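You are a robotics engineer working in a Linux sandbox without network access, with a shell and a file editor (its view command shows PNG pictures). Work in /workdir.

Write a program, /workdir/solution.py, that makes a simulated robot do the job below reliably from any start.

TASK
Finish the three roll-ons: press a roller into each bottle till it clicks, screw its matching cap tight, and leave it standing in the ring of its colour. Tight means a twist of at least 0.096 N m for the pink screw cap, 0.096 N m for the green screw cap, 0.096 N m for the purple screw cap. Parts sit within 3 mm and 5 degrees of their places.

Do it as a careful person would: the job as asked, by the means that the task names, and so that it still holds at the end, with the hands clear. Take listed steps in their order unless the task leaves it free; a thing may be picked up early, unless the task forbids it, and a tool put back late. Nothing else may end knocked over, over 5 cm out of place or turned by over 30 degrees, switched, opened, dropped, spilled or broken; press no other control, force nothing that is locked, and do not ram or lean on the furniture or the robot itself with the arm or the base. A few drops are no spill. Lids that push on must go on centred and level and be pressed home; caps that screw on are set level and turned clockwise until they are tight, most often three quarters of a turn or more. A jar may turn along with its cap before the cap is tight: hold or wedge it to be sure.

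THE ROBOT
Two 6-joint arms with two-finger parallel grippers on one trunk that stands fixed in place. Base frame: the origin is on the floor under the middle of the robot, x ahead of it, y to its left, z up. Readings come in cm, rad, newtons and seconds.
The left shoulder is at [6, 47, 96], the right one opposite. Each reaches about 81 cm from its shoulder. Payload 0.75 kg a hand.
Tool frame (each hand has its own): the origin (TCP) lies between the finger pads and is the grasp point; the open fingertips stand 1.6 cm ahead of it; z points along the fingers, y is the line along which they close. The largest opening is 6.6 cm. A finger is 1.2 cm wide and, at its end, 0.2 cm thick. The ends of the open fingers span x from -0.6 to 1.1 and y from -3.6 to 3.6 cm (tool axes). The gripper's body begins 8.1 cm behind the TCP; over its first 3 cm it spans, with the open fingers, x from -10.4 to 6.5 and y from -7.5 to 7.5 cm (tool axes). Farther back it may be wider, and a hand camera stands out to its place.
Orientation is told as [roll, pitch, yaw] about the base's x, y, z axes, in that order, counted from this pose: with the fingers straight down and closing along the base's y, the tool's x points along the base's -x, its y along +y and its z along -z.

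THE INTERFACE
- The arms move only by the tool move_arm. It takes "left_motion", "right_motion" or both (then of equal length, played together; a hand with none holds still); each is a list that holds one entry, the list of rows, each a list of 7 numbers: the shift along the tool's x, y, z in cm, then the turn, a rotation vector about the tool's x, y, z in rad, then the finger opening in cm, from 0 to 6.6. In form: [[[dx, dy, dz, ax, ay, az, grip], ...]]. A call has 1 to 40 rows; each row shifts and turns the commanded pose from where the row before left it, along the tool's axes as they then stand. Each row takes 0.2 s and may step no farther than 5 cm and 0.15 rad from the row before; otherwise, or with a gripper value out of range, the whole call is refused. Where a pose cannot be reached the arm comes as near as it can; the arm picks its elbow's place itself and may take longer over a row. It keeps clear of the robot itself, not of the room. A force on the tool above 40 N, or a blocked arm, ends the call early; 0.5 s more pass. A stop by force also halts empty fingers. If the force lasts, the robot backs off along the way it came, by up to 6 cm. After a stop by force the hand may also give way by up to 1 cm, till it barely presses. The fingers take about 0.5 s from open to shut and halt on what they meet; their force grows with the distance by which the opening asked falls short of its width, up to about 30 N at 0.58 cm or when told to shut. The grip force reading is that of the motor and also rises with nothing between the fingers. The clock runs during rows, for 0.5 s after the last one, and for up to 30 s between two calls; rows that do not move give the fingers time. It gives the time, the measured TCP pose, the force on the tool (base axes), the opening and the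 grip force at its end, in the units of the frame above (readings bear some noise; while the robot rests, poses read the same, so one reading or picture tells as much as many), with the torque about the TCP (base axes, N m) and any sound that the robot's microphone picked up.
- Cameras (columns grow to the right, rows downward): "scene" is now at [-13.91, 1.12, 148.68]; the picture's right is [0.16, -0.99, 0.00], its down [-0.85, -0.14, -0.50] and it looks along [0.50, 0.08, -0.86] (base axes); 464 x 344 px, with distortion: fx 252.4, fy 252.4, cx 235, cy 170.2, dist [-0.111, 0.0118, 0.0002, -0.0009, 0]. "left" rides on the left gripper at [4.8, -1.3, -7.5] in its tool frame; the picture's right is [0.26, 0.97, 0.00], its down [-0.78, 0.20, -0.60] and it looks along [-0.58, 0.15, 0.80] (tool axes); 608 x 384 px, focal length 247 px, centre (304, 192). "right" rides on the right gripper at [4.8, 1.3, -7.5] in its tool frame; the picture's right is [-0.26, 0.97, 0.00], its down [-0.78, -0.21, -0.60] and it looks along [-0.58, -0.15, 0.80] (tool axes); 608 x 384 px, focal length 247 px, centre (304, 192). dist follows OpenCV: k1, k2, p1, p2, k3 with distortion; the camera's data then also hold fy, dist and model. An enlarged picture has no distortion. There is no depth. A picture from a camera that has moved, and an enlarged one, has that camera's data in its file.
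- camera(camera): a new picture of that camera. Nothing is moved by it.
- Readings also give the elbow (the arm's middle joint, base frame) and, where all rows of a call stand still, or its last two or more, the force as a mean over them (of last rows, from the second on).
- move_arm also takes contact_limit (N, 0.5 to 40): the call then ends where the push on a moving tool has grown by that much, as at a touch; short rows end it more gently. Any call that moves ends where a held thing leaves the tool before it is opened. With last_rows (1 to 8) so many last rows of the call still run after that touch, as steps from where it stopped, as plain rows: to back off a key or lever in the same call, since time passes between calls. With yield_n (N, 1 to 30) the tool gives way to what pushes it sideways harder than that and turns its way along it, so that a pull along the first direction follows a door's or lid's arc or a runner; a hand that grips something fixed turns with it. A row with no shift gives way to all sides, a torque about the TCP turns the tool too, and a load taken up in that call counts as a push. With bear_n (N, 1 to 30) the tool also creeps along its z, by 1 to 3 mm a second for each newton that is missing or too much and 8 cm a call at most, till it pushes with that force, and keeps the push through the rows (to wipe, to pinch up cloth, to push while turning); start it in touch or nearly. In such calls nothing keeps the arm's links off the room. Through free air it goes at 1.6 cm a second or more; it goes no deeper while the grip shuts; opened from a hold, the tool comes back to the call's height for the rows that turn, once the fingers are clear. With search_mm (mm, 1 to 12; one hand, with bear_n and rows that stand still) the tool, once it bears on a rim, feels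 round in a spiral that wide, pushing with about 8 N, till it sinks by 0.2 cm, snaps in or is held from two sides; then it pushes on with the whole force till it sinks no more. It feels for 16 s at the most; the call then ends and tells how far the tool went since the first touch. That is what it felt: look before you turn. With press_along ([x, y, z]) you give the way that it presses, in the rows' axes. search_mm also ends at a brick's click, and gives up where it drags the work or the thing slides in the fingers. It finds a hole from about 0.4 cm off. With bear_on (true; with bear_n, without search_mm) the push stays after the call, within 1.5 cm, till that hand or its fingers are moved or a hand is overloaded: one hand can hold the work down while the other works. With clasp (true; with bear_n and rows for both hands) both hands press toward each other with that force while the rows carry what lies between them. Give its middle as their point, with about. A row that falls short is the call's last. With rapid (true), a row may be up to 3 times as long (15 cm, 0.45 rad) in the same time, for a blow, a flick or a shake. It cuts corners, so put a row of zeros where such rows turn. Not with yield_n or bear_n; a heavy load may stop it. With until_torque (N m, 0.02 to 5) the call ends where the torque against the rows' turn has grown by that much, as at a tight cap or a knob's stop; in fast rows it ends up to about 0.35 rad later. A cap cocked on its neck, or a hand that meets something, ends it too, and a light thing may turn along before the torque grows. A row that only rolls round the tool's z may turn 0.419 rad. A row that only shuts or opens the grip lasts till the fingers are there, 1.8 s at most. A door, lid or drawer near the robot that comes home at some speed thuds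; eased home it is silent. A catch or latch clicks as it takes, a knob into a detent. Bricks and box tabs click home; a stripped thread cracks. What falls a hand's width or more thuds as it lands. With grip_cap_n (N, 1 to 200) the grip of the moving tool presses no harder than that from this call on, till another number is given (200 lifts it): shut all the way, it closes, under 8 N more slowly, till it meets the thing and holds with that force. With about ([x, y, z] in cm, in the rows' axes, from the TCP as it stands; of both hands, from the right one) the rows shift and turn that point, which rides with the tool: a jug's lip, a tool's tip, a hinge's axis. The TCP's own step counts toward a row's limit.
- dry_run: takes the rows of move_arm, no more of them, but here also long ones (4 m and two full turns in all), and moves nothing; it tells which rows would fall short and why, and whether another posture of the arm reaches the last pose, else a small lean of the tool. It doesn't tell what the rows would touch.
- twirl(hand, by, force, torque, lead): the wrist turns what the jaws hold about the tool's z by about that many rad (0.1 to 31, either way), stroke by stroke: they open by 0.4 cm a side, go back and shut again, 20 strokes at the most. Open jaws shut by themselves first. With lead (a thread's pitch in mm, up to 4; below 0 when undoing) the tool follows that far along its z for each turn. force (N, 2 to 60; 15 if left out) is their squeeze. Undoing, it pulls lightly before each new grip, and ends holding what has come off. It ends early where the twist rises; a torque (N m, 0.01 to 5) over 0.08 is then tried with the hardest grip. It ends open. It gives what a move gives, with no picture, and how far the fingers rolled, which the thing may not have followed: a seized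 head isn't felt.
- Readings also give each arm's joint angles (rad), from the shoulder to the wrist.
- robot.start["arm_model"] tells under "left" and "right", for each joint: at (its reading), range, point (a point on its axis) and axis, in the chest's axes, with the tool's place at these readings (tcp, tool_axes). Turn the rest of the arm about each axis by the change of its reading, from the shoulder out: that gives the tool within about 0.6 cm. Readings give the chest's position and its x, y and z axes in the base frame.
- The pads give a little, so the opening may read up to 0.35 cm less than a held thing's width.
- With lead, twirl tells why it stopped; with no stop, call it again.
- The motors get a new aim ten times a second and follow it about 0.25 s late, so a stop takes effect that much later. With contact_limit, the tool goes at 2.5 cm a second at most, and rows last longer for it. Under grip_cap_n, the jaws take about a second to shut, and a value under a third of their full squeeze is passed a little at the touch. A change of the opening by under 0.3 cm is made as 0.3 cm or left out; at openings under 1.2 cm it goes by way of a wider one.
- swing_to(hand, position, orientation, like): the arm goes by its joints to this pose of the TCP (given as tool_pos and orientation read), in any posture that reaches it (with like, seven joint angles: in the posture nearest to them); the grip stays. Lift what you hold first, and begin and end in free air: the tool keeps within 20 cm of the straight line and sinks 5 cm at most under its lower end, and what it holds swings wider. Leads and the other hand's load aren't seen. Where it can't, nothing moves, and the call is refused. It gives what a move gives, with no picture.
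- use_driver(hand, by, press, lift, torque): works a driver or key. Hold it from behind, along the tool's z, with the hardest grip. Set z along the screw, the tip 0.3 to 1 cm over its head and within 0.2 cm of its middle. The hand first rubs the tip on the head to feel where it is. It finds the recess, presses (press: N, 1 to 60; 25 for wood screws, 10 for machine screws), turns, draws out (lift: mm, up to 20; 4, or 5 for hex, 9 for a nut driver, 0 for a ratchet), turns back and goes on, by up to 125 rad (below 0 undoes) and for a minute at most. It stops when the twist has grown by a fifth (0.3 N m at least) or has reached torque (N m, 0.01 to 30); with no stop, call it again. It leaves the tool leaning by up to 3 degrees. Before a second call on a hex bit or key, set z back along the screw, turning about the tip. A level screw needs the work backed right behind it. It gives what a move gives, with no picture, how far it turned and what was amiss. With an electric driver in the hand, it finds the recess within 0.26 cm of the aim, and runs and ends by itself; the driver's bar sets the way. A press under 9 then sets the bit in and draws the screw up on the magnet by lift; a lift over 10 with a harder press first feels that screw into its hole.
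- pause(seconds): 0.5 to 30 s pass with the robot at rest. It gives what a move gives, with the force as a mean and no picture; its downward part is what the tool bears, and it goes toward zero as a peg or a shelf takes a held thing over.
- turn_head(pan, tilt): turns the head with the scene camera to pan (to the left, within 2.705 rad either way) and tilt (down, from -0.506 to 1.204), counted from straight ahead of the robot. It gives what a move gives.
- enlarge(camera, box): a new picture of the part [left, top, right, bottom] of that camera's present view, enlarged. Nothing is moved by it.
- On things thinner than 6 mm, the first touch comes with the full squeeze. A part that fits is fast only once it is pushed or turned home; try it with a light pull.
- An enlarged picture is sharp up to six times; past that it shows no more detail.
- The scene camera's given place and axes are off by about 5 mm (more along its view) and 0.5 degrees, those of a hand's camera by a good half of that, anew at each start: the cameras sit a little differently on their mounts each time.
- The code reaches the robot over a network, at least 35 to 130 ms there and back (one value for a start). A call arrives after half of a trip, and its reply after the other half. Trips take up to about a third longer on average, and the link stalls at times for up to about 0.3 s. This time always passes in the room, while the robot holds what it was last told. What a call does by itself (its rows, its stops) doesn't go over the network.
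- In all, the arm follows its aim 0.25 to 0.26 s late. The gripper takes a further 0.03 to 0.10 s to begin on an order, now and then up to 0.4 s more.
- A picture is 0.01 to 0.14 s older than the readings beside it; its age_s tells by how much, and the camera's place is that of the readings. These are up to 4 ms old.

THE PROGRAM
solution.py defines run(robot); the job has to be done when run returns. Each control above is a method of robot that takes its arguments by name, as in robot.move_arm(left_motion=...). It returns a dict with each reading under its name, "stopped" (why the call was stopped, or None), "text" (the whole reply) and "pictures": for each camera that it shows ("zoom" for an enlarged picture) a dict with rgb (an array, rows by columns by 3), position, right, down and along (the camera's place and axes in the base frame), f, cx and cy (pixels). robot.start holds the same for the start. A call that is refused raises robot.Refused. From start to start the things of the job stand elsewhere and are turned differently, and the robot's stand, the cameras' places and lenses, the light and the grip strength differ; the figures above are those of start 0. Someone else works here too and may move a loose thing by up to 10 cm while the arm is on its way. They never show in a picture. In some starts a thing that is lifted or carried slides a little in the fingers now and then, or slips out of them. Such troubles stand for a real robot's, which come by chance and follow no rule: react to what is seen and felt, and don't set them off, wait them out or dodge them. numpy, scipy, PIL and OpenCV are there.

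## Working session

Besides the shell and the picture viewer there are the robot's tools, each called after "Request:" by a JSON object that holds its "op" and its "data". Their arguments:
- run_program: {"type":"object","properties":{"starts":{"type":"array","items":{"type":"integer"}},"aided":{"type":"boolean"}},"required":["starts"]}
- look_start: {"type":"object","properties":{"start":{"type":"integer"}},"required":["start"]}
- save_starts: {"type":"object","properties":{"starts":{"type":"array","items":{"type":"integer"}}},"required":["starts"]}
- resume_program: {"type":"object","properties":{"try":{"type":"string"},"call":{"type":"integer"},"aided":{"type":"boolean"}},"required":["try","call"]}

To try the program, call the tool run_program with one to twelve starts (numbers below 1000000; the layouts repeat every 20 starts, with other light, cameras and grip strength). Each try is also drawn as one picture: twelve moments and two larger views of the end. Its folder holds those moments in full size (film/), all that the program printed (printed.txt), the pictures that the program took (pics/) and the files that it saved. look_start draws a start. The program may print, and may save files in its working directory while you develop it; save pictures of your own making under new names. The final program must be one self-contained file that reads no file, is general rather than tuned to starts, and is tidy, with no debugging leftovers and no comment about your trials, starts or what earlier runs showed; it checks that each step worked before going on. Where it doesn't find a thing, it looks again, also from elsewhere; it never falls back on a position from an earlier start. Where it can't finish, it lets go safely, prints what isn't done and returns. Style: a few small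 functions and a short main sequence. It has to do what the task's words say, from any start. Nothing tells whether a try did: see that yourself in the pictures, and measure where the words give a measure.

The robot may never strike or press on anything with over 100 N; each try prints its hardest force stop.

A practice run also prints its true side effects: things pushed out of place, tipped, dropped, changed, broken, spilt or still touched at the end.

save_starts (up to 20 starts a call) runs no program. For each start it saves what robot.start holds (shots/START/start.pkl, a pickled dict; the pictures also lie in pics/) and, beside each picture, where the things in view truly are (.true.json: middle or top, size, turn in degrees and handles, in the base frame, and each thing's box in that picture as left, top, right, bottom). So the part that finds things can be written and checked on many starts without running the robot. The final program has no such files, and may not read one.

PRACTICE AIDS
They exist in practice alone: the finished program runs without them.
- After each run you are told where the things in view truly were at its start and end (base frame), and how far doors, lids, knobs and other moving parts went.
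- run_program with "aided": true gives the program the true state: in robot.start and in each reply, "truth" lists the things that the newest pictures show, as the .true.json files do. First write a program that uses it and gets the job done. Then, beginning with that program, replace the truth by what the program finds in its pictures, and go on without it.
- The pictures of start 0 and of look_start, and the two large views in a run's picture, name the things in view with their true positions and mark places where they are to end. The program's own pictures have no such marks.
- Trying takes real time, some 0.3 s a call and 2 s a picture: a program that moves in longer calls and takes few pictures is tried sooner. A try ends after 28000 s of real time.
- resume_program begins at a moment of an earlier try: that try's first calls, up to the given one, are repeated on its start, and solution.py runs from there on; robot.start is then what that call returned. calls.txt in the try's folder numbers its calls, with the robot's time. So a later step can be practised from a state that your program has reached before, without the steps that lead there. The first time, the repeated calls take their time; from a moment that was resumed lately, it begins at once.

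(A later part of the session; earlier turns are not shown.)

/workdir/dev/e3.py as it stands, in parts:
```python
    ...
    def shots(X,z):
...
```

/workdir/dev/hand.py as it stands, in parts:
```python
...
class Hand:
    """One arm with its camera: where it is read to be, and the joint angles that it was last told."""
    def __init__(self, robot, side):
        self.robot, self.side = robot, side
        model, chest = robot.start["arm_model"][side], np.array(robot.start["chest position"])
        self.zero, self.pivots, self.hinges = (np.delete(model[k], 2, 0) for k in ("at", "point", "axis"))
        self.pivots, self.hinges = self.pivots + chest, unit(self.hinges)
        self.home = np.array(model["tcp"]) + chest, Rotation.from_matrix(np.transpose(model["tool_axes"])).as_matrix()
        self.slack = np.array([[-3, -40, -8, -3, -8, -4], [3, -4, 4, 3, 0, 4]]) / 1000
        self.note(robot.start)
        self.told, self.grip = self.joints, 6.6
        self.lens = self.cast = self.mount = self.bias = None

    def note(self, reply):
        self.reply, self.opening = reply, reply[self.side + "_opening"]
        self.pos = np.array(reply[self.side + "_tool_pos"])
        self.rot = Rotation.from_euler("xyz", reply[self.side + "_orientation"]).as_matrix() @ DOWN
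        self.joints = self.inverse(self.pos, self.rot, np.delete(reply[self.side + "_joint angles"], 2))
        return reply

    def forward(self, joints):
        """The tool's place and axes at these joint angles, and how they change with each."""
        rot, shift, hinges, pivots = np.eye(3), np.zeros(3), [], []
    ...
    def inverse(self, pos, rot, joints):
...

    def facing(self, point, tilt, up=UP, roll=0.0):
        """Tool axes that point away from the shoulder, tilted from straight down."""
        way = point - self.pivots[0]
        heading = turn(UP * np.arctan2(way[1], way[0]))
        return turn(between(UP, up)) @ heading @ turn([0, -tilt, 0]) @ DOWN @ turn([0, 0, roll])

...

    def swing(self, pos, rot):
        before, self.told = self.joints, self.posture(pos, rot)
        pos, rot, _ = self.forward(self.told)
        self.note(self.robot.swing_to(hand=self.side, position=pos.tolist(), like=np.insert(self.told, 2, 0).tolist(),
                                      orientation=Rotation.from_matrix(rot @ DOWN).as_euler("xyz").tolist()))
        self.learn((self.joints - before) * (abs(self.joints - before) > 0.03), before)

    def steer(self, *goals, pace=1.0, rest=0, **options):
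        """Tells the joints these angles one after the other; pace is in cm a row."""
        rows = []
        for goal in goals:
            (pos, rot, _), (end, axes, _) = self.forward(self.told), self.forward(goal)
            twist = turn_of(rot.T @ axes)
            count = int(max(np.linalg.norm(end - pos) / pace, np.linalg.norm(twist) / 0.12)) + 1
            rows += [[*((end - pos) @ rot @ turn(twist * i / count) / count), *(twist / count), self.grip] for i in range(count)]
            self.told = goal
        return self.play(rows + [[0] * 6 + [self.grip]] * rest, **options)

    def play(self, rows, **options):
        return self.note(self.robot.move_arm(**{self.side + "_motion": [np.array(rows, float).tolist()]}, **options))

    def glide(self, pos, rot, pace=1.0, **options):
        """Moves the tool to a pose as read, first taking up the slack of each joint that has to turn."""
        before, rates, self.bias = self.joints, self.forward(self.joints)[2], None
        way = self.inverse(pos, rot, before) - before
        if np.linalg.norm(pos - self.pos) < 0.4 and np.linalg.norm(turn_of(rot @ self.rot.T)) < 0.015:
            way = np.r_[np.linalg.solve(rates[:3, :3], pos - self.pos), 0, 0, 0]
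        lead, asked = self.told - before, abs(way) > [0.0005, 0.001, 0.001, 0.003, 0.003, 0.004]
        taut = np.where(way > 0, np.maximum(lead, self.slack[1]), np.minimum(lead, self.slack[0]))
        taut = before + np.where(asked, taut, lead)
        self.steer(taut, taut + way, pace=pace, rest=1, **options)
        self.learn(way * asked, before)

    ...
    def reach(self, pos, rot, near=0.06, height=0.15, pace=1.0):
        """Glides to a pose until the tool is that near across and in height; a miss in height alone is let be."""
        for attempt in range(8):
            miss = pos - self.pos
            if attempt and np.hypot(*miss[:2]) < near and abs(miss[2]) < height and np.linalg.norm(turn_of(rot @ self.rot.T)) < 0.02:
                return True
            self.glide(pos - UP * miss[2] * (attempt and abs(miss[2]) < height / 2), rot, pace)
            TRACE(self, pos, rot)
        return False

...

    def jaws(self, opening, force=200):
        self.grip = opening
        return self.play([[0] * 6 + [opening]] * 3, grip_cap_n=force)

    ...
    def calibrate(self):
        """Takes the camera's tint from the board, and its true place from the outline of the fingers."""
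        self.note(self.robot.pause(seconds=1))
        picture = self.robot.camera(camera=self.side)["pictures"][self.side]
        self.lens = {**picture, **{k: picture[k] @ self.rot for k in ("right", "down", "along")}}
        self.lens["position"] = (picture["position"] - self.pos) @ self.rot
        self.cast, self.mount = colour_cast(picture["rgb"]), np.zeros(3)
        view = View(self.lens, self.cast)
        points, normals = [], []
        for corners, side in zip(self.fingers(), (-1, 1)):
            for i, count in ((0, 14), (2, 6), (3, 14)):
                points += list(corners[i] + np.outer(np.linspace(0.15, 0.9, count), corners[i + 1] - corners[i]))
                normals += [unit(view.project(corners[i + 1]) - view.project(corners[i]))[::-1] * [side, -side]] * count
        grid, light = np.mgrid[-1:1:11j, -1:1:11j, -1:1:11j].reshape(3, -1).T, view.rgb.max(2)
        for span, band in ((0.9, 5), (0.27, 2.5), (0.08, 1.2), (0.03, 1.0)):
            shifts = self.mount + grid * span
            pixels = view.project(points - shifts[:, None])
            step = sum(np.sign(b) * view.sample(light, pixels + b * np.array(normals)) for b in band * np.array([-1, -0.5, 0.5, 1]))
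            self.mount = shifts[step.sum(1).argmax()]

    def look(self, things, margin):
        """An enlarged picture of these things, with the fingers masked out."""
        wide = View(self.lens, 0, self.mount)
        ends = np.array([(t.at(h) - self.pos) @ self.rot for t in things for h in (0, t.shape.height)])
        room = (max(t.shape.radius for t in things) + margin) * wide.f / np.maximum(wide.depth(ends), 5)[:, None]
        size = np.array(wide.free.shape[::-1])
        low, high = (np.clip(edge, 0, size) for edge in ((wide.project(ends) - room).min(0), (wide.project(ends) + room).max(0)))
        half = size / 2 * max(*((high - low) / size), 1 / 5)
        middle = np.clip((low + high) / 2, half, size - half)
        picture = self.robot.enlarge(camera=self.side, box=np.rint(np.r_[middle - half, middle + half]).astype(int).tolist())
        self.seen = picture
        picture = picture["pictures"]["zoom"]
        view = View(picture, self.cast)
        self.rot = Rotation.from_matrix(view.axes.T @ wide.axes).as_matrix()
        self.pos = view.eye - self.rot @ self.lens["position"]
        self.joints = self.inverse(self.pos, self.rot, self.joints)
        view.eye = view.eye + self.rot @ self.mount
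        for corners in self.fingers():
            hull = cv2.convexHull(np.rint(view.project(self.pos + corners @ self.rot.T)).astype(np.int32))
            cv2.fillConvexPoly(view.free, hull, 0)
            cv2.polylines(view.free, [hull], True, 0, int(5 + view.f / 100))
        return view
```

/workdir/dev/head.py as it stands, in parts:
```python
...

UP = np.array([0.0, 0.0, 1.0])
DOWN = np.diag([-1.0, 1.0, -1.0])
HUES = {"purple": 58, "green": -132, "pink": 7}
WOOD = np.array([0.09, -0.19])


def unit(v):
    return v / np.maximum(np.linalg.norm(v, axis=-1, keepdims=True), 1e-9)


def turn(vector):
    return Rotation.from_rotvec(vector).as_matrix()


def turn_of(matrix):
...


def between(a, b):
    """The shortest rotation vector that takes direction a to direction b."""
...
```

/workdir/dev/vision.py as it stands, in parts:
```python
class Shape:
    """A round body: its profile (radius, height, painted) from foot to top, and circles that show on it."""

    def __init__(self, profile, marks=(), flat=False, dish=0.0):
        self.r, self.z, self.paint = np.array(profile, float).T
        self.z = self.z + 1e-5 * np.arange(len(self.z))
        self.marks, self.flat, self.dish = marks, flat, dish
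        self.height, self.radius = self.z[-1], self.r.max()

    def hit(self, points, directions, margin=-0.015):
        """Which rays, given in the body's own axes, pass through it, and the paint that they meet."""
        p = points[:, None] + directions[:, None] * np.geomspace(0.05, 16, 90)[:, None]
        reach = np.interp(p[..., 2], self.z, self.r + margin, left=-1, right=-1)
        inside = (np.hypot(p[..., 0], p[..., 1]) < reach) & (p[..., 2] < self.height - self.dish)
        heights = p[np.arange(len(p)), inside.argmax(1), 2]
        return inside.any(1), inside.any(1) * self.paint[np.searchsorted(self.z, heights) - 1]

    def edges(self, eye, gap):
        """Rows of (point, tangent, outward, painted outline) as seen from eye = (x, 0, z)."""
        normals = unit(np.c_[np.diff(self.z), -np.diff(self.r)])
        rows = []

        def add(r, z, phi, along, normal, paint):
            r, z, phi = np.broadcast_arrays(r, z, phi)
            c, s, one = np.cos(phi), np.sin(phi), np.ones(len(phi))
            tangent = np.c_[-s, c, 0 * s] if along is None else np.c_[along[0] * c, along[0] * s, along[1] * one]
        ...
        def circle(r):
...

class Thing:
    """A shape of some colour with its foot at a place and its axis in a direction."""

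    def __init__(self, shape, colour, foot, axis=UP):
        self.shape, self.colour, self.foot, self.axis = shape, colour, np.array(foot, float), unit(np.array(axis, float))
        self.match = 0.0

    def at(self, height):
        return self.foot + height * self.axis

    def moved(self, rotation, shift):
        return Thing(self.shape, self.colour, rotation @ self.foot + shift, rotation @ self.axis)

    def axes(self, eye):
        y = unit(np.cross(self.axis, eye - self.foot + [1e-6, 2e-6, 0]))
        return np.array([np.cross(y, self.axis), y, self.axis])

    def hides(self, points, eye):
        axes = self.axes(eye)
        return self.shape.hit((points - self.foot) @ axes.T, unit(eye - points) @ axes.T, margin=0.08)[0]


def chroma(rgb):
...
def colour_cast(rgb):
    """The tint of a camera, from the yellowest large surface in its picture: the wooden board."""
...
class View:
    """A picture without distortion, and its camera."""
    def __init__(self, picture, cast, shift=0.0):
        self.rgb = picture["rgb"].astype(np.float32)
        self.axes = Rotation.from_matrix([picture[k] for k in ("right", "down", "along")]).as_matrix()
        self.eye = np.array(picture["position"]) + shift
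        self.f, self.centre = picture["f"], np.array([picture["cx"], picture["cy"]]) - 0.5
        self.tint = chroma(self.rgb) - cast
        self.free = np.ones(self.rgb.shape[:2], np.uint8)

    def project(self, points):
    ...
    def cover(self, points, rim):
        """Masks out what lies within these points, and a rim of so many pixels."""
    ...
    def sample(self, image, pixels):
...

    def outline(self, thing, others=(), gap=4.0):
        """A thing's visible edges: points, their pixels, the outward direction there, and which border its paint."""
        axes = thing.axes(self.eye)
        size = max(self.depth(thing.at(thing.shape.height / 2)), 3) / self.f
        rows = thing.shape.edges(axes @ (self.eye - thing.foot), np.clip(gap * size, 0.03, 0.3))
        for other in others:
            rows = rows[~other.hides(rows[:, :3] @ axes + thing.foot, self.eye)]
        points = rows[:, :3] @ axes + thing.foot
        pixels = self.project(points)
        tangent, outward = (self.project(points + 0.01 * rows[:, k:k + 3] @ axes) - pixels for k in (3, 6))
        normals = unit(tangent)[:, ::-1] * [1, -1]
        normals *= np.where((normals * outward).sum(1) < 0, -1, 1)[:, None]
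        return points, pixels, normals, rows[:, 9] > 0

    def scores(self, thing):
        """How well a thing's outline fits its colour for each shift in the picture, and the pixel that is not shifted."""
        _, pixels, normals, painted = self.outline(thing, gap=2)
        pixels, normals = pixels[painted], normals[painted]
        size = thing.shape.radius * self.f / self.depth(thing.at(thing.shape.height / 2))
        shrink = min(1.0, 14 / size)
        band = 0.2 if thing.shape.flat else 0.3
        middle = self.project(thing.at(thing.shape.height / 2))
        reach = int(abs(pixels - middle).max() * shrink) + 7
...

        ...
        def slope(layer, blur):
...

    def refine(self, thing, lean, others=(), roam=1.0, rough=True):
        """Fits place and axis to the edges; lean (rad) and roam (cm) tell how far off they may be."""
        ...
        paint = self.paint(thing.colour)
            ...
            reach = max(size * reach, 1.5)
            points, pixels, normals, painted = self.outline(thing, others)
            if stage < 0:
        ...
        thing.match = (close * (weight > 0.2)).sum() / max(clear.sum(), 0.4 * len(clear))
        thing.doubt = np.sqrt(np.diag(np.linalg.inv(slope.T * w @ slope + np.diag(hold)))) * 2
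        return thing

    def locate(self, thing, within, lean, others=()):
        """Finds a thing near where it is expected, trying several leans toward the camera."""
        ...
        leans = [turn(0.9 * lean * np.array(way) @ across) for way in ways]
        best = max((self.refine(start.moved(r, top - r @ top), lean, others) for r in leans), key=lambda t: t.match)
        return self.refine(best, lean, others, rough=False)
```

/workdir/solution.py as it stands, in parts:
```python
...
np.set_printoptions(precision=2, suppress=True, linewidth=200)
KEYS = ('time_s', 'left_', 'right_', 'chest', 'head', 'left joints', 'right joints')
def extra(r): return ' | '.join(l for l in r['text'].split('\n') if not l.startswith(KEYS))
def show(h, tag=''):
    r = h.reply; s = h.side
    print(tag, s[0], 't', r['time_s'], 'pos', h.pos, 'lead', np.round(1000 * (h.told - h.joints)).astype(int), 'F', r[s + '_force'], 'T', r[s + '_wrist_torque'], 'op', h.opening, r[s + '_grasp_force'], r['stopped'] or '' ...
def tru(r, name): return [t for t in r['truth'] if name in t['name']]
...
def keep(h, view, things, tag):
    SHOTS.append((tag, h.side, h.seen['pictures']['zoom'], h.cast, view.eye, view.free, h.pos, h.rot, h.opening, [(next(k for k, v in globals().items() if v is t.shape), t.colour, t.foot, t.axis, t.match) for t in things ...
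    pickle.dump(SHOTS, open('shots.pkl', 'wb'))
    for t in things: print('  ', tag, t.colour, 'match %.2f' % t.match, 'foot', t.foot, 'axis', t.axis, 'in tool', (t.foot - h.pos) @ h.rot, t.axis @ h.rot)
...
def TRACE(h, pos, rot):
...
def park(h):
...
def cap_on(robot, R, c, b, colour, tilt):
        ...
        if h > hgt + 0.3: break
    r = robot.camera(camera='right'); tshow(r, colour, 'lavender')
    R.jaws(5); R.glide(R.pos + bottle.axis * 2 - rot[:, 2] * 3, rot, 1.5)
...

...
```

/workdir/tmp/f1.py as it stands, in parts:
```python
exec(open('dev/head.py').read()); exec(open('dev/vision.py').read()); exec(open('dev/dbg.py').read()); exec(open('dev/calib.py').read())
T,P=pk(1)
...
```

View /workdir/tmp/a.png

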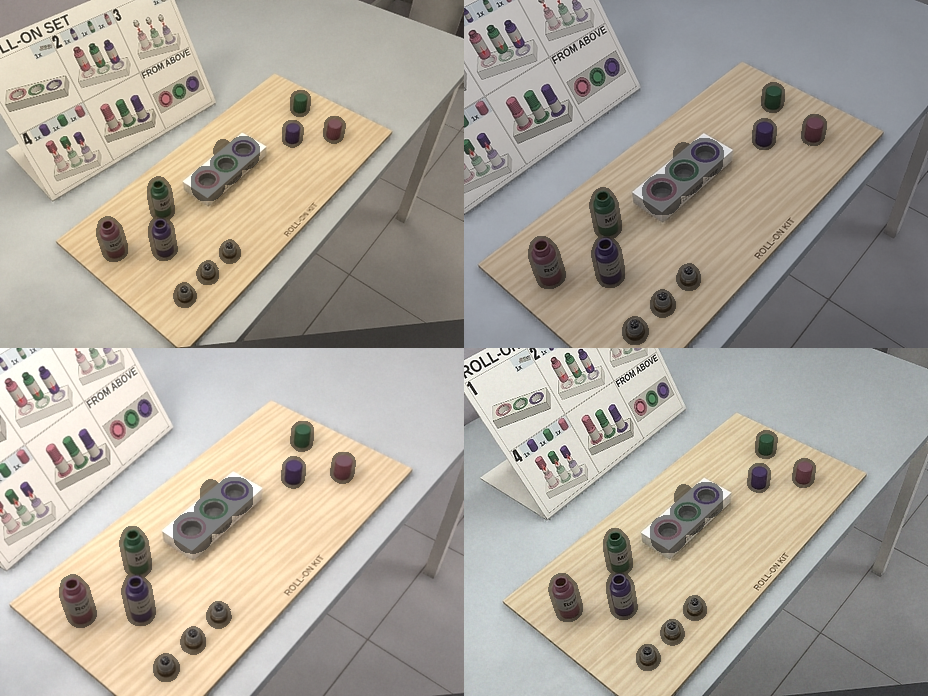

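```bash
cd /workdir && mkdir -p old && cp -r dev old/dev_ctx2 && python - <<'EOF'
import re
s=open('dev/head.py').read()
s=s.replace('''WOOD = np.array([0.09, -0.19])
''','''WOOD = np.array([0.09, -0.19])


class Trouble(Exception):
    """A step did not go as it should."""


def check(condition, complaint):
    if not condition:
        raise Trouble(complaint)
''')
s+='''

def gap(points, a, b):
    """How far points lie from the line between a and b, as seen from above."""
    points, way = (points - a)[..., :2], (b - a)[..., :2]
    share = np.clip((points * way).sum(-1) / ((way * way).sum(-1) + 1e-9), 0, 1)
    return np.linalg.norm(points - share[..., None] * way, axis=-1)
'''
open('dev/head.py','w').write(s)

s=open('dev/vision.py').read()
s=s.replace('''    def __init__(self, profile, marks=(), flat=False, dish=0.0):
        self.r,''','''    def __init__(self, name, profile, marks=(), dish=0.0):
        self.r,''').replace('''        self.marks, self.flat, self.dish = marks, flat, dish
        self.height, self.radius = self.z[-1], self.r.max()
''','''        self.name, self.marks, self.dish = name, marks, dish
        self.height, self.radius, self.flat = self.z[-1], self.r.max(), self.z[-1] < 0.1
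''').replace('''directions, margin=-0.015):''','''directions):''').replace('self.r + margin,','self.r - 0.015,')
s=s.replace('''
    def hides(self, points, eye):
        axes = self.axes(eye)
        return self.shape.hit((points - self.foot) @ axes.T, unit(eye - points) @ axes.T, margin=0.08)[0]
''','')
s=s.replace('''    def at(self, height):''','''    def __str__(self):
        return f"the {self.colour} {self.shape.name}"

    def at(self, height):''')
s=s.replace('''        for other in others:
            rows = rows[~other.hides(rows[:, :3] @ axes + thing.foot, self.eye)]
''','').replace('thing, others=(), gap=4.0','thing, spacing=4.0').replace('np.clip(gap * size','np.clip(spacing * size').replace('self.outline(thing, gap=2)','self.outline(thing, 2)')
s=s.replace('lean, others=(), roam','lean, roam').replace('self.outline(thing, others)','self.outline(thing)').replace('lean, others=()):','lean):').replace('lean, others)','lean)').replace('lean, others, rough','lean, rough')
s=s.replace('''        thing.doubt = np.sqrt(np.diag(np.linalg.inv(slope.T * w @ slope + np.diag(hold)))) * 2
''','')
a,b=s.index('    def edges('),s.index('class Thing')
s=s[:a]+re.sub(r'\bgap\b','spacing',s[a:b])+s[b:]
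open('dev/vision.py','w').write(s)
EOF
cat > dev/shapes.py <<'EOF'


BOARD_LENGTH, STAND_TOP, WELL_DEPTH, ROLLER_SEAT, CAP_REST, CAP_SEAT = 64.0, 2.6, 2.35, 6.98, 7.0, 6.55
BALL = [(0.78 * np.cos(a), 1.76 + 0.78 * np.sin(a), 1) for a in (0.6, 0.8, 1.0, 1.2, 1.4)] + [(0, 2.54, 1)]
HOUSING = [(1.05, 0.7, 1), (1.05, 0.9, 1), (0.975, 0.94, 1), (0.975, 1.71, 1), (0.83, 2.035, 1), (0.72, 2.035, 1)] + BALL
COLLARS = [(1.05, 0.9), (0.975, 0.94), (0.83, 2.035)]
BODY = [(0, 0, 1), (1.505, 0, 1), (1.6, 0.1, 1), (1.6, 2.17, 0), (1.6, 5.39, 1), (1.6, 5.95, 1), (1.487, 6.256, 1), (1.04, 6.41, 1)]
LABEL = [(1.61, 2.17, 0, 1), (1.61, 5.39, 0, -1)]
LID = [(1.41, 0, 1), (1.45, 0.045, 1), (1.45, 3.29, 1), (1.297, 3.447, 1), (0, 3.447, 1)]

ROLLER = Shape("roller", [(0, 0, 1), (0.63, 0, 1), (0.74, 0.15, 1), (0.74, 0.7, 1)] + HOUSING, COLLARS)
CUPPED = Shape("roller", [(0, -0.2, -1), (1.3, -0.2, -1), (1.3, 0.636, -1), (1.244, 0.7, -1)] + HOUSING,
               COLLARS + [(1.3, 0.636), (1.05, 0.7, 0, -1)])
CAP = Shape("cap", [(0, 0, 1)] + LID, [(1.45, 3.29)])
RING = Shape("ring", [(0, 0, 1), (2.45, 0, 1), (2.45, 0.01, 1), (0, 0.01, 1)], [(1.858, 0.02, -1, 0)])
STAND = Shape("stand", [(0, 0, 1), (3.5, 0, 1), (3.5, STAND_TOP, 1), (0, STAND_TOP, 1)])
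TRUNK = Shape("bottle", BODY + [(0, 6.41, 1)], LABEL)
OPEN = Shape("bottle", BODY + [(1.04, 7.5, 1), (1.055, 7.64, 1), (1.0, 7.68, 1), (0, 7.68, 1)],
             LABEL + [(0.748, 7.615), (1.055, 7.64)], dish=0.14)
LOADED = Shape("bottle", BODY + [(r, z + ROLLER_SEAT, 0) for r, z, _ in HOUSING], LABEL + [(1.05, 7.68, 0, 1), (0.83, 9.015)])
LOOSE, TIGHT = (Shape("bottle", BODY + [(1.04, seat, 1)] + [(r, z + seat, 1) for r, z, _ in LID], LABEL + [(1.45, seat + 3.29)])
                for seat in (CAP_REST, CAP_SEAT))
EOF
cat > dev/bench.py <<'EOF'


def board_outline(rgb):
    """The pixels round the largest patch of wood."""
    wood = np.linalg.norm(chroma(rgb.astype(np.float32)) - colour_cast(rgb) - WOOD, axis=2) < 0.09
    wood = cv2.morphologyEx((wood & (rgb.max(2) > 60)).astype(np.uint8), cv2.MORPH_OPEN, np.ones((3, 3)))
    patches = cv2.findContours(wood, cv2.RETR_EXTERNAL, cv2.CHAIN_APPROX_SIMPLE)[0]
    return cv2.convexHull(max(patches, key=cv2.contourArea))


class Bench:
    """The board and what stands on it, as the head's camera shows them."""

    def __init__(self, picture, states):
        self.view, self.things = View(picture, colour_cast(picture["rgb"])), []
        self.outline = board_outline(picture["rgb"])
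        rays = np.array([self.view.ray(pixel) for pixel in self.outline[:, 0]])
        self.level = self.view.eye[2] - BOARD_LENGTH / max(cv2.minAreaRect((rays[:, :2] / rays[:, 2:]).astype(np.float32))[1])
        self.edge = np.array([self.ground(pixel, 0) for pixel in self.outline[:, 0]])
        self.bottles = {colour: self.find(states[colour] or TIGHT, colour, 0.15) for colour in HUES}
        self.caps = {colour: self.find(CAP, colour, 0.4) for colour in HUES}
        self.rings = {colour: self.find(RING, colour, 0.06, STAND_TOP) for colour in HUES}
        for ring in filter(None, self.rings.values()):
            self.view.cover(self.view.outline(Thing(STAND, ring.colour, ring.at(-STAND_TOP)))[0], 3)
        self.rollers = list(filter(None, [self.find(CUPPED, "white", 0.15, 0.2) for _ in HUES]))

    def ground(self, pixel, height):
        ray = self.view.ray(pixel)
        return self.view.eye + ray * (self.level + height - self.view.eye[2]) / ray[2]

    def find(self, shape, colour, least, raised=0.0):
        """The likeliest thing of a kind on the board, if any; it is masked out for the searches that follow."""
        view, middle = self.view, shape.height / 2
        score = view.scores(Thing(shape, colour, self.edge.mean(0) + UP * raised))[0]
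        score *= cv2.dilate(cv2.fillConvexPoly(np.zeros_like(score), self.outline, 1), np.ones((15, 15))) * view.free
        best = None
        for _ in range(3):
            _, peak, _, pixel = cv2.minMaxLoc(score)
            cv2.circle(score, pixel, 14, 0, -1)
            thing = view.refine(Thing(shape, colour, self.ground(np.array(pixel), raised + middle) - UP * middle), 0.01, 0.5)
            if peak * thing.match > least:
                best, least = thing, peak * thing.match
        if best:
            best.merit = least
            view.cover(view.outline(best)[0], 5)
            self.things.append(best)
        return best

    def others(self, thing):
        return [other for other in self.things if np.hypot(*(other.foot - thing.foot)[:2]) > 2.2]

    def top(self, thing):
        return thing.at(thing.shape.height)[2] - self.level

    def clearance(self, load, a, b):
        """How high over the board a thing has to go to pass all others between two places."""
        return max([0] + [self.top(other) for other in self.others(load) if gap(other.foot, a, b) < other.shape.radius + 3])
EOF
python - <<'EOF'
s=open('/workdir/dev/hand.py').read()
s=s.replace('''        self.note(robot.start)
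        self.told, self.grip = self.joints, 6.6
        self.lens = self.cast = self.mount = self.bias = None
''','''        self.note(robot.start)
        self.told, self.grip, self.plumb = self.joints, 6.6, UP
        self.lens = self.cast = self.mount = self.bias = self.held = self.floor = None
''')
s=s.replace('''        self.joints = self.inverse(self.pos, self.rot, np.delete(reply[self.side + "_joint angles"], 2))
        return reply
''','''        self.joints = self.inverse(self.pos, self.rot, np.delete(reply[self.side + "_joint angles"], 2))
        if reply.get("stopped") or "out of reach" in reply["text"]:
            self.told = self.joints
        check(not reply.get("stopped") or "torque" in reply["stopped"], reply.get("stopped"))
''')
a,b=s.index('    def facing('),s.index('    def swing(')
s=s[:a]+'''    def heading(self, point):
        """Axes whose x points from the shoulder toward a place."""
        way = point - self.pivots[0]
        return turn(UP * np.arctan2(way[1], way[0]))

    def facing(self, point, tilt, roll=0.0, up=UP):
        """Tool axes that point away from the shoulder, tilted from straight down."""
        return turn(between(UP, up)) @ self.heading(point) @ turn([0, -tilt, 0]) @ DOWN @ turn([0, 0, roll])

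    def posture(self, pos, rot):
        tilt = np.arccos(np.clip(-rot[2, 2], -1, 1))
        roll = turn_of(self.facing(pos, tilt).T @ rot)[2]
        return self.inverse(pos, rot, np.array([turn_of(self.heading(pos))[2], 0.6, 1.3, 0, 1.2 - tilt, roll]))

    def best_tilt(self, points, least):
        """The tilt at which neither elbow nor wrist is near straight at any of these points."""
        def ease(tilt):
            postures = np.array([self.posture(point, self.facing(point, tilt)) for point in points])
            return min(postures[:, 2].min() - 0.25, postures[:, 4].min(), 0.5)
        return max(np.arange(least, 1.0, 0.04), key=ease)

    def hold(self, thing):
        self.held = thing.moved(self.rot.T, -self.pos @ self.rot)

    def load(self):
        return self.held.moved(self.rot, self.pos)

'''+s[b:]
s=s.replace('''        return self.play(rows + [[0] * 6 + [self.grip]] * rest, **options)
''','''        self.play(rows + [[0] * 6 + [self.grip]], **options)
''').replace('pace=1.0, rest=0, **options','pace=1.0, **options').replace(', rest=1','')
s=s.replace('''        return self.note(self.robot.move_arm(**{self.side + "_motion": [np.array(rows, float).tolist()]}, **options))
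''','''        for first in range(0, len(rows), 40):
            self.note(self.robot.move_arm(**{self.side + "_motion": [np.array(rows[first:first + 40]).tolist()]}, **options))
''')
s=s.replace('''            TRACE(self, pos, rot)
''','').replace('        return self.play([[0] * 6 + [opening]]','        self.play([[0.0] * 6 + [opening]]')
s=s.replace('''        self.seen = picture
        picture = picture["pictures"]["zoom"]
        view = View(picture, self.cast)
''','''        view = View(picture["pictures"]["zoom"], self.cast)
''')
s=s.replace('''            hull = cv2.convexHull(np.rint(view.project(self.pos + corners @ self.rot.T)).astype(np.int32))
            cv2.fillConvexPoly(view.free, hull, 0)
            cv2.polylines(view.free, [hull], True, 0, int(5 + view.f / 100))
''','''            view.cover(self.pos + corners @ self.rot.T, 5 + view.f / 100)
''')
s=s.replace('''    def jaws(self''','''    def park(self):
        """Rises, and goes aside where it hides nothing from the head."""
        pos = self.pivots[1] + [22, 0, 7]
        if self.pos[2] < pos[2] - 9:
            self.glide(np.r_[self.pos[:2], pos[2] - 8], self.rot, 2.5)
        self.swing(pos, self.facing(pos, 0))

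    def jaws(self''')
open('/workdir/dev/hand.py','w').write(s)
EOF
cat > dev/job.py <<'EOF'


PAD, TIP = np.array([0.25, 0, 0.7]), np.array([0.3, 0, 1.6])
WIND = 2.9


def see(hand, thing, within, lean):
    """Finds a thing with the hand's camera, and checks how the hand holds its load."""
    view = hand.look([thing] + [hand.load() for _ in range(bool(hand.held))], within)
    if hand.held:
        load = view.locate(hand.load(), 1.0, 0.06)
        check(load.match > 0.5, f"{load} is not seen in the fingers")
        hand.hold(load)
        view.cover(view.outline(load)[0], 8)
    found = view.locate(thing, within, lean)
    check(found.match > 0.5, f"{thing} is not seen where it was")
    return found


def approach(hand, thing, height, tilt, roll=0.0, pad=PAD, backs=(5.5, 2.5, 0)):
    """Closes in along the fingers, look by look, till they lie round a thing at that height."""
    within, lean = 4.0, 0.1
    for back in backs:
        thing = see(hand, thing, within, lean)
        rot = hand.facing(thing.foot, tilt, roll, thing.axis)
        hand.reach(thing.at(height) - rot @ (pad + [0, 0, back]), rot, 0.08 + back / 20, 0.15 + back / 8)
        within, lean = 1.5, 0.04
    return thing


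def stand_by(hand, point, tilt, opening, roll=0.0):
    """Goes to where the open hand points at a place from a safe distance."""
    rot = hand.facing(point, tilt, roll)
    pos = point - 11 * rot[:, 2]
    hand.swing(np.r_[pos[:2], max(pos[2], hand.pivots[1, 2] - 2)], rot)
    if hand.lens is None:
        hand.calibrate()
    hand.jaws(opening)
    hand.glide(pos, rot, 2)


def grip(hand, thing, height, force=200):
    hand.jaws(0, force)
    width = 2 * np.interp(height, thing.shape.z, thing.shape.r)
    check(abs(hand.opening + 0.12 - width) < 0.25, f"the fingers missed {thing}")


def take(hand, thing, height, tilt, opening, roll=0.0, pad=PAD):
    """Grips a thing that stands on the board."""
    stand_by(hand, thing.at(height), tilt, opening, roll)
    thing = approach(hand, thing, height, tilt, roll, pad)
    grip(hand, thing, height + pad[2] - PAD[2])
    hand.hold(thing)
    hand.source, hand.floor, hand.plumb, hand.tilt = thing, thing.foot[2], thing.axis @ hand.heading(thing.foot), tilt


def carry(hand, bench, place, height):
    """Takes the load to a height over a place, no higher on the way than it has to be."""
    rot = hand.facing(place, hand.tilt, 0, hand.heading(place) @ hand.plumb)
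    end = np.r_[place[:2], hand.floor + height]
    if hand.pos[2] > hand.pivots[1, 2] + 5:
        hand.swing(np.r_[place[:2], hand.pos[2]], rot)
    else:
        start = hand.load().foot
        side = np.cross(UP, unit(end - start))
        routes = [[start, (start + end) / 2 + side * offset, end] for offset in (0, 4, -4, 8, -8)]
        needs = [max(bench.clearance(hand.source, *leg) for leg in zip(route, route[1:])) for route in routes]
        level = hand.floor + max(min(needs) + 1.2, height)
        for point in routes[np.argmin(needs)]:
            way = hand.facing(point, hand.tilt, 0, hand.heading(point) @ hand.plumb)
            hand.glide(np.r_[point[:2], level] - way @ hand.held.foot, way, 1.5)
    hand.reach(end - rot @ hand.held.foot, rot, 0.3, 0.4, 1.5)


def bring(hand, bench, target, heights):
    """Takes the load to a target, looks at it from beside, and comes down on it through these heights."""
    ahead, aside, _ = hand.heading(target.foot).T
    aside = aside * 3.5 * np.sign(hand.lens["position"][1])
    carry(hand, bench, target.foot - 5.5 * ahead + aside, bench.top(target) + 2)
    target = Thing(target.shape, target.colour, target.foot + UP * (hand.floor - bench.level), hand.heading(target.foot) @ hand.plumb)
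    target = see(hand, target, 3.5, 0.06)
    hand.glide(target.at(heights[0]) - 5 * ahead - hand.rot @ hand.held.foot, hand.rot)
    for height in heights:
        rot = turn(between(hand.load().axis, target.axis)) @ hand.rot
        hand.reach(target.at(height) - rot @ hand.held.foot, rot, 0.08, 0.25)
        target = see(hand, target, 1.2, 0.03)
    hand.reach(target.at(heights[-1]) - hand.rot @ hand.held.foot, hand.rot, 0.05, 0.25)
    return target


def lower(hand, target, height):
    """Lowers the load along a target's axis to a height or till it rests; returns the height that it has come to."""
    rot, now = hand.rot, (hand.load().foot - target.foot) @ target.axis
    for aim in np.linspace(now, height, int((now - height) / 0.6) + 2)[1:]:
        hand.glide(target.at(aim) - rot @ hand.held.foot, rot, 0.3)
        now = (hand.load().foot - target.foot) @ target.axis
        if now > aim + 0.45:
            break
    return now


def release(hand, opening):
    hand.held = None
    hand.jaws(opening)
    hand.glide(hand.pos - 6 * hand.rot[:, 2], hand.rot, 1.5)


def set_down(hand, opening):
    load = hand.load()
    lower(hand, Thing(load.shape, load.colour, np.r_[load.foot[:2], hand.floor]), -0.5)
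    release(hand, opening)


def work_spot(bench, bottle, left, right):
    """A free place near a bottle where both hands work at ease."""
    spots = bottle.foot + np.mgrid[-25:26, -25:26, 0:1].reshape(3, -1).T
    far = [np.linalg.norm((spots - hand.pivots[0])[:, :2], axis=1) for hand in (left, right)]
    shift = np.linalg.norm(spots - bottle.foot, axis=1)
    cost = 0.05 * shift + (shift > 0) + np.maximum(far[0] - 52, 0) + np.maximum(abs(far[1] - 65) - 1.5, 0)
    for other in bench.others(bottle):
        tall = bench.top(other) > 5
        lane = spots + 16 * tall * unit(right.pivots[0] - spots)
        cost += 2 * np.maximum(other.shape.radius + 3.5 + 2 * tall - gap(other.foot, spots, lane), 0)
    edge = bench.edge[:, :2].astype(np.float32)
    cost += [5 * max(4 - cv2.pointPolygonTest(edge, (x, y), True), 0) for x, y, _ in spots]
    return spots[cost.argmin()]


def press_roller(left, right, bench, bottle):
    """Presses a roller into a bottle till it clicks, then moves the bottle to where both hands reach it."""
    if not left.held:
        check(bench.rollers, "no roller is seen")
        roller = max(bench.rollers, key=lambda r: min(np.linalg.norm(r.foot - b.foot) for b in bench.bottles.values() if b))
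        take(left, roller, 1.1, left.best_tilt([roller.at(3), bottle.at(10)], 0.2), 3.8, pad=TIP)
        left.held.shape, left.floor = ROLLER, left.floor - 0.2
    bottle = bring(left, bench, bottle, (9.0, 8.05))
    lower(left, bottle, 7.5)
    pos, rot = bottle.at(ROLLER_SEAT) - left.rot @ left.held.foot, left.rot
    for force in (1, 5, 9, 13, 17, 21, 25, 29, 33):
        left.press(pos, rot, -force * bottle.axis)
        if "snap" in left.reply["text"]:
            break
    clicked = "snap" in left.reply["text"]
    left.press(pos, rot, -0.1 * bottle.axis)
    check(clicked, "the roller did not click")
    left.source = Thing(LOADED, bottle.colour, bottle.foot, bottle.axis)
    left.hold(left.source)
    left.floor = bottle.foot[2]
    return LOADED


def shift_bottle(left, right, bench, bottle):
    spot = work_spot(bench, bottle, left, right)
    if np.linalg.norm(spot - bottle.foot) > 0.5:
        carry(left, bench, spot + left.load().foot - bottle.foot, 0.8)
        set_down(left, 4.5)
    else:
        release(left, 4.5)


def set_cap(left, right, bench, bottle):
    """Sets the cap level on its bottle."""
    if not right.held:
        cap = bench.caps[bottle.colour]
        check(cap, f"the {bottle.colour} cap is not seen")
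        take(right, cap, 2.2, right.best_tilt([cap.at(3), bottle.at(10)], 0.4), 5.5)
    bottle = bring(right, bench, bottle, (10.4, 9.5, 8.3))
    height = lower(right, bottle, CAP_REST - 0.5)
    check(height < CAP_REST + 0.35, "the cap does not go on")
    release(right, 5)
    return LOOSE


def wind_back(hand):
    """Takes a new grip on the cap, with the wrist turned back."""
    pos, rot, load = hand.pos, hand.rot, hand.load()
    hand.jaws(4.2)
    way = -hand.joints[5] + WIND
    for share in (0.5, 1):
        hand.glide(pos, rot @ turn([0, 0, -share * way]))
    hand.reach(pos, rot @ turn([0, 0, -way]))
    grip(hand, load, 8.5)
    hand.hold(load)


def screw_cap(left, right, bench, bottle):
    """Starts the cap on the board, then lifts the bottle into the other hand and turns till the twist rises."""
    take(left, bottle, CAP_REST + 2.2, 0, 5, -WIND, PAD * UP)
    pos, rot, up = left.pos, left.rot, left.source.axis
    for roll, force in [(0, 6), (0, 10)] + [(r, 11) for r in np.linspace(0, 2 * WIND, 9)[1:]] + [(2 * WIND, 1)]:
        left.press(pos + up * ((left.pos - pos) @ up), rot @ turn([0, 0, roll]), -force * up)
    wind_back(left)
    lifted = Thing(TRUNK, bottle.colour, bottle.at(8))
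    stand_by(right, lifted.at(2.2), 1.5, 6)
    left.reach(left.pos + 8 * up, left.rot, 0.3, 0.5)
    grip(right, approach(right, lifted, 2.2, 1.5), 2.2)
    left.jaws(0, 20)
    for _ in range(3):
        while not left.reply["stopped"] and left.joints[5] > 0.2 - WIND:
            rows = min(int((left.joints[5] + WIND) / 0.12), 25)
            left.play([[0, 0, 0.006, 0, 0, 0.12, 0]] * rows, until_torque=0.2)
        tight = left.reply["stopped"]
        if tight:
            break
        wind_back(left)
    left.jaws(0)
    release(right, 6)
    right.glide(right.pos - 5 * right.rot[:, 2], right.rot, 2)
    set_down(left, 5)
    check(tight, "the cap does not get tight")
    return TIGHT


def put_in_ring(left, right, bench, bottle):
    """Stands a finished bottle in the ring of its colour."""
    ring = bench.rings[bottle.colour]
    check(ring, f"the {bottle.colour} ring is not seen")
    if not right.held:
        take(right, bottle, 4.2, 0.66, 5.5)
    ring = bring(right, bench, ring, (1.2, 0.5))
    check(lower(right, ring, -WELL_DEPTH - 0.5) < 0.6 - WELL_DEPTH, "the bottle does not go into its ring")
    release(right, 3.8)
    return None


def survey(robot, hands, states):
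    for hand in hands:
        hand.park()
    x, y, width, height = cv2.boundingRect(board_outline(robot.camera(camera="scene")["pictures"]["scene"]["rgb"]))
    return Bench(robot.enlarge(camera="scene", box=[x - 10, y - 10, x + width + 10, y + height + 10])["pictures"]["zoom"], states)


def run(robot):
    hands = left, right = Hand(robot, "left"), Hand(robot, "right")
    steps = {OPEN: press_roller, LOADED: set_cap, LOOSE: screw_cap, TIGHT: put_in_ring}
    states = dict.fromkeys(HUES, OPEN)
    robot.turn_head(pan=-0.1, tilt=0.85)
    bench = survey(robot, hands, states)
    for colour in sorted(HUES, key=lambda c: sum(np.linalg.norm(t[c].foot - right.pivots[0]) for t in (bench.bottles, bench.caps))):
        troubles = 0
        while states[colour] and troubles < 3:
            try:
                bottle = bench.bottles[colour]
                check(bottle or right.held, f"the {colour} bottle is not seen")
                states[colour] = steps[states[colour]](left, right, bench, bottle)
                if states[colour] is LOADED:
                    shift_bottle(left, right, bench, bottle)
            except Trouble as trouble:
                troubles += 1
                print("Trouble:", trouble)
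                for hand in hands:
                    if hand.opening < 1:
                        hand.held = None
                    if not hand.held:
                        release(hand, 5)
            bench = survey(robot, hands, states)
        if states[colour]:
            print("not done:", colour)
            return
EOF
cat > dev/xdbg.py <<'EOF'


import pickle, time
np.set_printoptions(precision=2, suppress=True, linewidth=200)
KEYS = ('time_s', 'left_', 'right_', 'chest', 'head', 'left joints', 'right joints')
def extra(r): return ' | '.join(l for l in r['text'].split('\n') if not l.startswith(KEYS))
def show(h, tag=''):
    r = h.reply; s = h.side
    print('   ', tag, s[0], 't', r['time_s'], 'pos', h.pos, 'q', h.joints[[2, 4, 5]], 'lead', np.round(1000 * (h.told - h.joints)).astype(int), 'F', r[s + '_force'], 'Tz', r[s + '_wrist_torque'][2], 'op', h.opening, extra(r)[:200])
NAMES = {'purple': ('lavender', 'purple'), 'green': ('mint', 'green'), 'pink': ('rose', 'pink'), 'white': ('roller',)}
class DBG: shots = []; truth = []; calls = 0; pic = None; n = 0; last = {}
def tshow(colour):
    for t in DBG.truth:
        if any(n in t['name'] for n in NAMES[colour]): print('        true', t['name'], t['centre'], 'yaw', t.get('yaw'), 'tilt', t.get('tilt'))
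def sname(shape): return next(k for k, v in globals().items() if v is shape)
def dump(view, things, tag):
    ok, jpg = cv2.imencode('.png', view.rgb.astype(np.uint8)[:, :, ::-1])
    pic = {k: v for k, v in view.picture.items() if k != 'rgb'}
    with open('shots.pkl', 'ab') as f: pickle.dump((tag, pic, jpg, view.cast, view.eye, np.packbits(view.free0), things, DBG.calls, DBG.truth), f)
    DBG.n += 1
def brief(t): return (sname(t.shape), t.colour, t.foot, t.axis, t.match)
class Spy:
    def __init__(self, robot): self.robot = robot; self.start = robot.start; self.Refused = robot.Refused
    def __getattr__(self, name):
        def call(**kw):
            r = getattr(self.robot, name)(**kw); DBG.calls += 1
            if r.get('pictures') and r.get('truth'): DBG.truth = r['truth']
            if 'time_s' in r and extra(r): print('    !', DBG.calls, name, 't', r['time_s'], extra(r)[:250])
            return r
        return call
_vinit = View.__init__
def vinit(self, picture, cast, shift=0.0): _vinit(self, picture, cast, shift); self.picture, self.cast, self.log = picture, cast, []; self.free0 = self.free
View.__init__ = vinit
_look = Hand.look
def look(self, things, margin): v = _look(self, things, margin); v.free0 = v.free.copy(); v.hand = self; return v
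Hand.look = look
_locate = View.locate
def locate(self, thing, within, lean):
    t = _locate(self, thing, within, lean); h = getattr(self, 'hand', None)
    if h:
        print('  #%d c%d' % (DBG.n, DBG.calls), h.side[0], sname(t.shape), t.colour, 'm %.2f' % t.match, 'foot', t.foot, 'ax', t.axis[:2], 'moved', t.foot - thing.foot, 'tool', (t.foot - h.pos) @ h.rot, *(('rel', (self.log[0].foot - t.foot) @ (turn(between(UP, t.axis)))) if self.log else ()))
        self.free0 = self.free.copy(); dump(self, [brief(t), brief(thing), within, lean], h.side); self.log.append(t)
    return t
View.locate = locate
def wrap(name, after=None):
    f = globals()[name]
    def g(*a, **k):
        if not after: print('==', name, 'call', DBG.calls, 'cpu %.0f' % time.process_time(), *[x for x in a if isinstance(x, Thing)])
        r = f(*a, **k)
        if after: after(r, *a)
        return r
    globals()[name] = g
for n in 'press_roller shift_bottle set_cap screw_cap put_in_ring'.split(): wrap(n)
for n in 'grip lower carry wind_back release'.split(): wrap(n, lambda r, h, *a, n=n: show(h, n + ('' if r is None else ' %.2f' % r)))
def surveyed(b, *a):
    print('  #%d c%d survey level %.1f' % (DBG.n, DBG.calls, b.level), ' '.join('%s%s%s %.2f' % (sname(t.shape)[:3], t.colour[:2], np.round(t.foot[:2], 1), t.merit) for t in b.things))
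    b.view.free0 = np.ones_like(b.view.free); dump(b.view, [brief(t) for t in b.things], 'scene')
    for t in DBG.truth:
        key = t['name'] if t['name'] != 'roller' else None
        now = (t['centre'], t.get('tilt'))
        if key and key in DBG.last and (np.linalg.norm(np.subtract(now[0], DBG.last[key][0])) > 0.25 or (now[1] or 0) > 2): print('        true', t['name'], t['centre'], 'yaw', t.get('yaw'), 'tilt', t.get('tilt'))
        DBG.last[key] = now
wrap('survey', surveyed)
_press = Hand.press
def press(self, pos, rot, force, **k): _press(self, pos, rot, force, **k); show(self, 'press %.0f' % np.linalg.norm(force))
Hand.press = press
_run = run
def run(robot): _run(Spy(robot)); print('cpu %.0f' % time.process_time(), 'calls', DBG.calls)
EOF
cat > build.sh <<'EOF'
#!/bin/bash
# ./build.sh [extra files]   (debug build: ./build.sh dev/xdbg.py)
cd /workdir; cat dev/head.py dev/vision.py dev/shapes.py dev/bench.py dev/hand.py dev/job.py "$@" > solution.py; python -m pyflakes solution.py 2>/dev/null; python -c "import solution"
EOF
cat > dev/dbg.py <<'EOF'
import pickle,json,glob,sys,os
np.set_printoptions(precision=2,suppress=True,linewidth=200)
def draw(v,things,z=2,pad=25,size=None,text='',whole=False):
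    H,W=v.free.shape
    if whole or not things: lo,hi=np.array([0,0]),np.array([W,H])
    else:
        us=np.vstack([v.outline(t)[1] for t in things])
        lo=np.clip(us.min(0)-pad,0,[W-10,H-10]).astype(int); hi=np.maximum(np.clip(us.max(0)+pad,0,[W,H]).astype(int),lo+10)
    if size: z=min(size[0]/(hi-lo)[0],size[1]/(hi-lo)[1])
    im=cv2.resize(v.rgb[lo[1]:hi[1],lo[0]:hi[0],::-1].astype(np.uint8),None,fx=z,fy=z,interpolation=cv2.INTER_CUBIC)
    for t in things:
        P,u,n,pa=v.outline(t); fr=v.sample(v.free,u)>0
        for a,b,c in zip((u-lo+.5)*z-.5,pa,fr): cv2.circle(im,tuple((a*16).astype(int)),12,(255,0,0) if not c else (0,255,255) if b else (0,0,255),-1,cv2.LINE_AA,4)
    if size:
        c=np.zeros((size[1],size[0],3),np.uint8); c[:min(size[1],im.shape[0]),:min(size[0],im.shape[1])]=im[:size[1],:size[0]]; im=c
    for i,l in enumerate(text.split('\n')): cv2.putText(im,l,(2,12+13*i),0,.42,(0,0,0),3); cv2.putText(im,l,(2,12+13*i),0,.42,(255,255,255),1)
    return im
def tile(ims,cols,out='tmp/a.png'):
    ims=list(ims)
    while len(ims)%cols: ims.append(np.zeros_like(ims[0]))
    cv2.imwrite(out,np.vstack([np.hstack(ims[i:i+cols]) for i in range(0,len(ims),cols)]))
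def rundir(run): return glob.glob(f'runs/{run}')[0] if os.path.isdir(f'runs/{run}') else sorted(glob.glob(f'runs/{run}*'))[0]
def records(run):
    out=[]
    with open(rundir(run)+'/shots.pkl','rb') as f:
        while True:
            try: out.append(pickle.load(f))
            except EOFError: return out
def mk(b):
    t=Thing(globals()[b[0]],*b[1:4]); t.match=b[4]; t.name=b[0]; return t
def shot(rec):
    tag,pic,png,cast,eye,free,things,call,truth=rec
    pic={**pic,'rgb':cv2.imdecode(png,1)[:,:,::-1].copy()}
    v=View(pic,cast); v.eye=eye; v.free=np.unpackbits(free)[:v.free.size].reshape(v.free.shape); v.tag=tag; v.call=call; v.truth=truth; v.pic=pic
    if tag=='scene': return v,[mk(b) for b in things]
    v.prior=mk(things[1]); v.within,v.lean=things[2:4]
    return v,[mk(things[0])]
EOF
cat > tmp/s.py <<'EOF'
for f in 'head vision shapes bench dbg'.split(): exec(open(f'dev/{f}.py').read())
# usage: s.py cols w h run:idx,idx-idx ...   (env W=1: whole picture)
cols,w,h=map(int,sys.argv[1:4]); ims=[]
for a in sys.argv[4:]:
    run,ix=a.split(':'); S=records(run); I=[]
    for x in ix.split(','): I+=range(int(x.split('-')[0]),min(len(S),int(x.split('-')[-1])+1))
    for i in I:
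        v,T=shot(S[i]); ims.append(draw(v,T,size=(w,h),whole=bool(os.environ.get('W')),text=f'{run[4:]} #{i} '+' '.join('%s %.2f'%(t.name,t.match) for t in T[:2])))
tile(ims,cols)
EOF
./build.sh dev/xdbg.py
```

```text
(no output)
```

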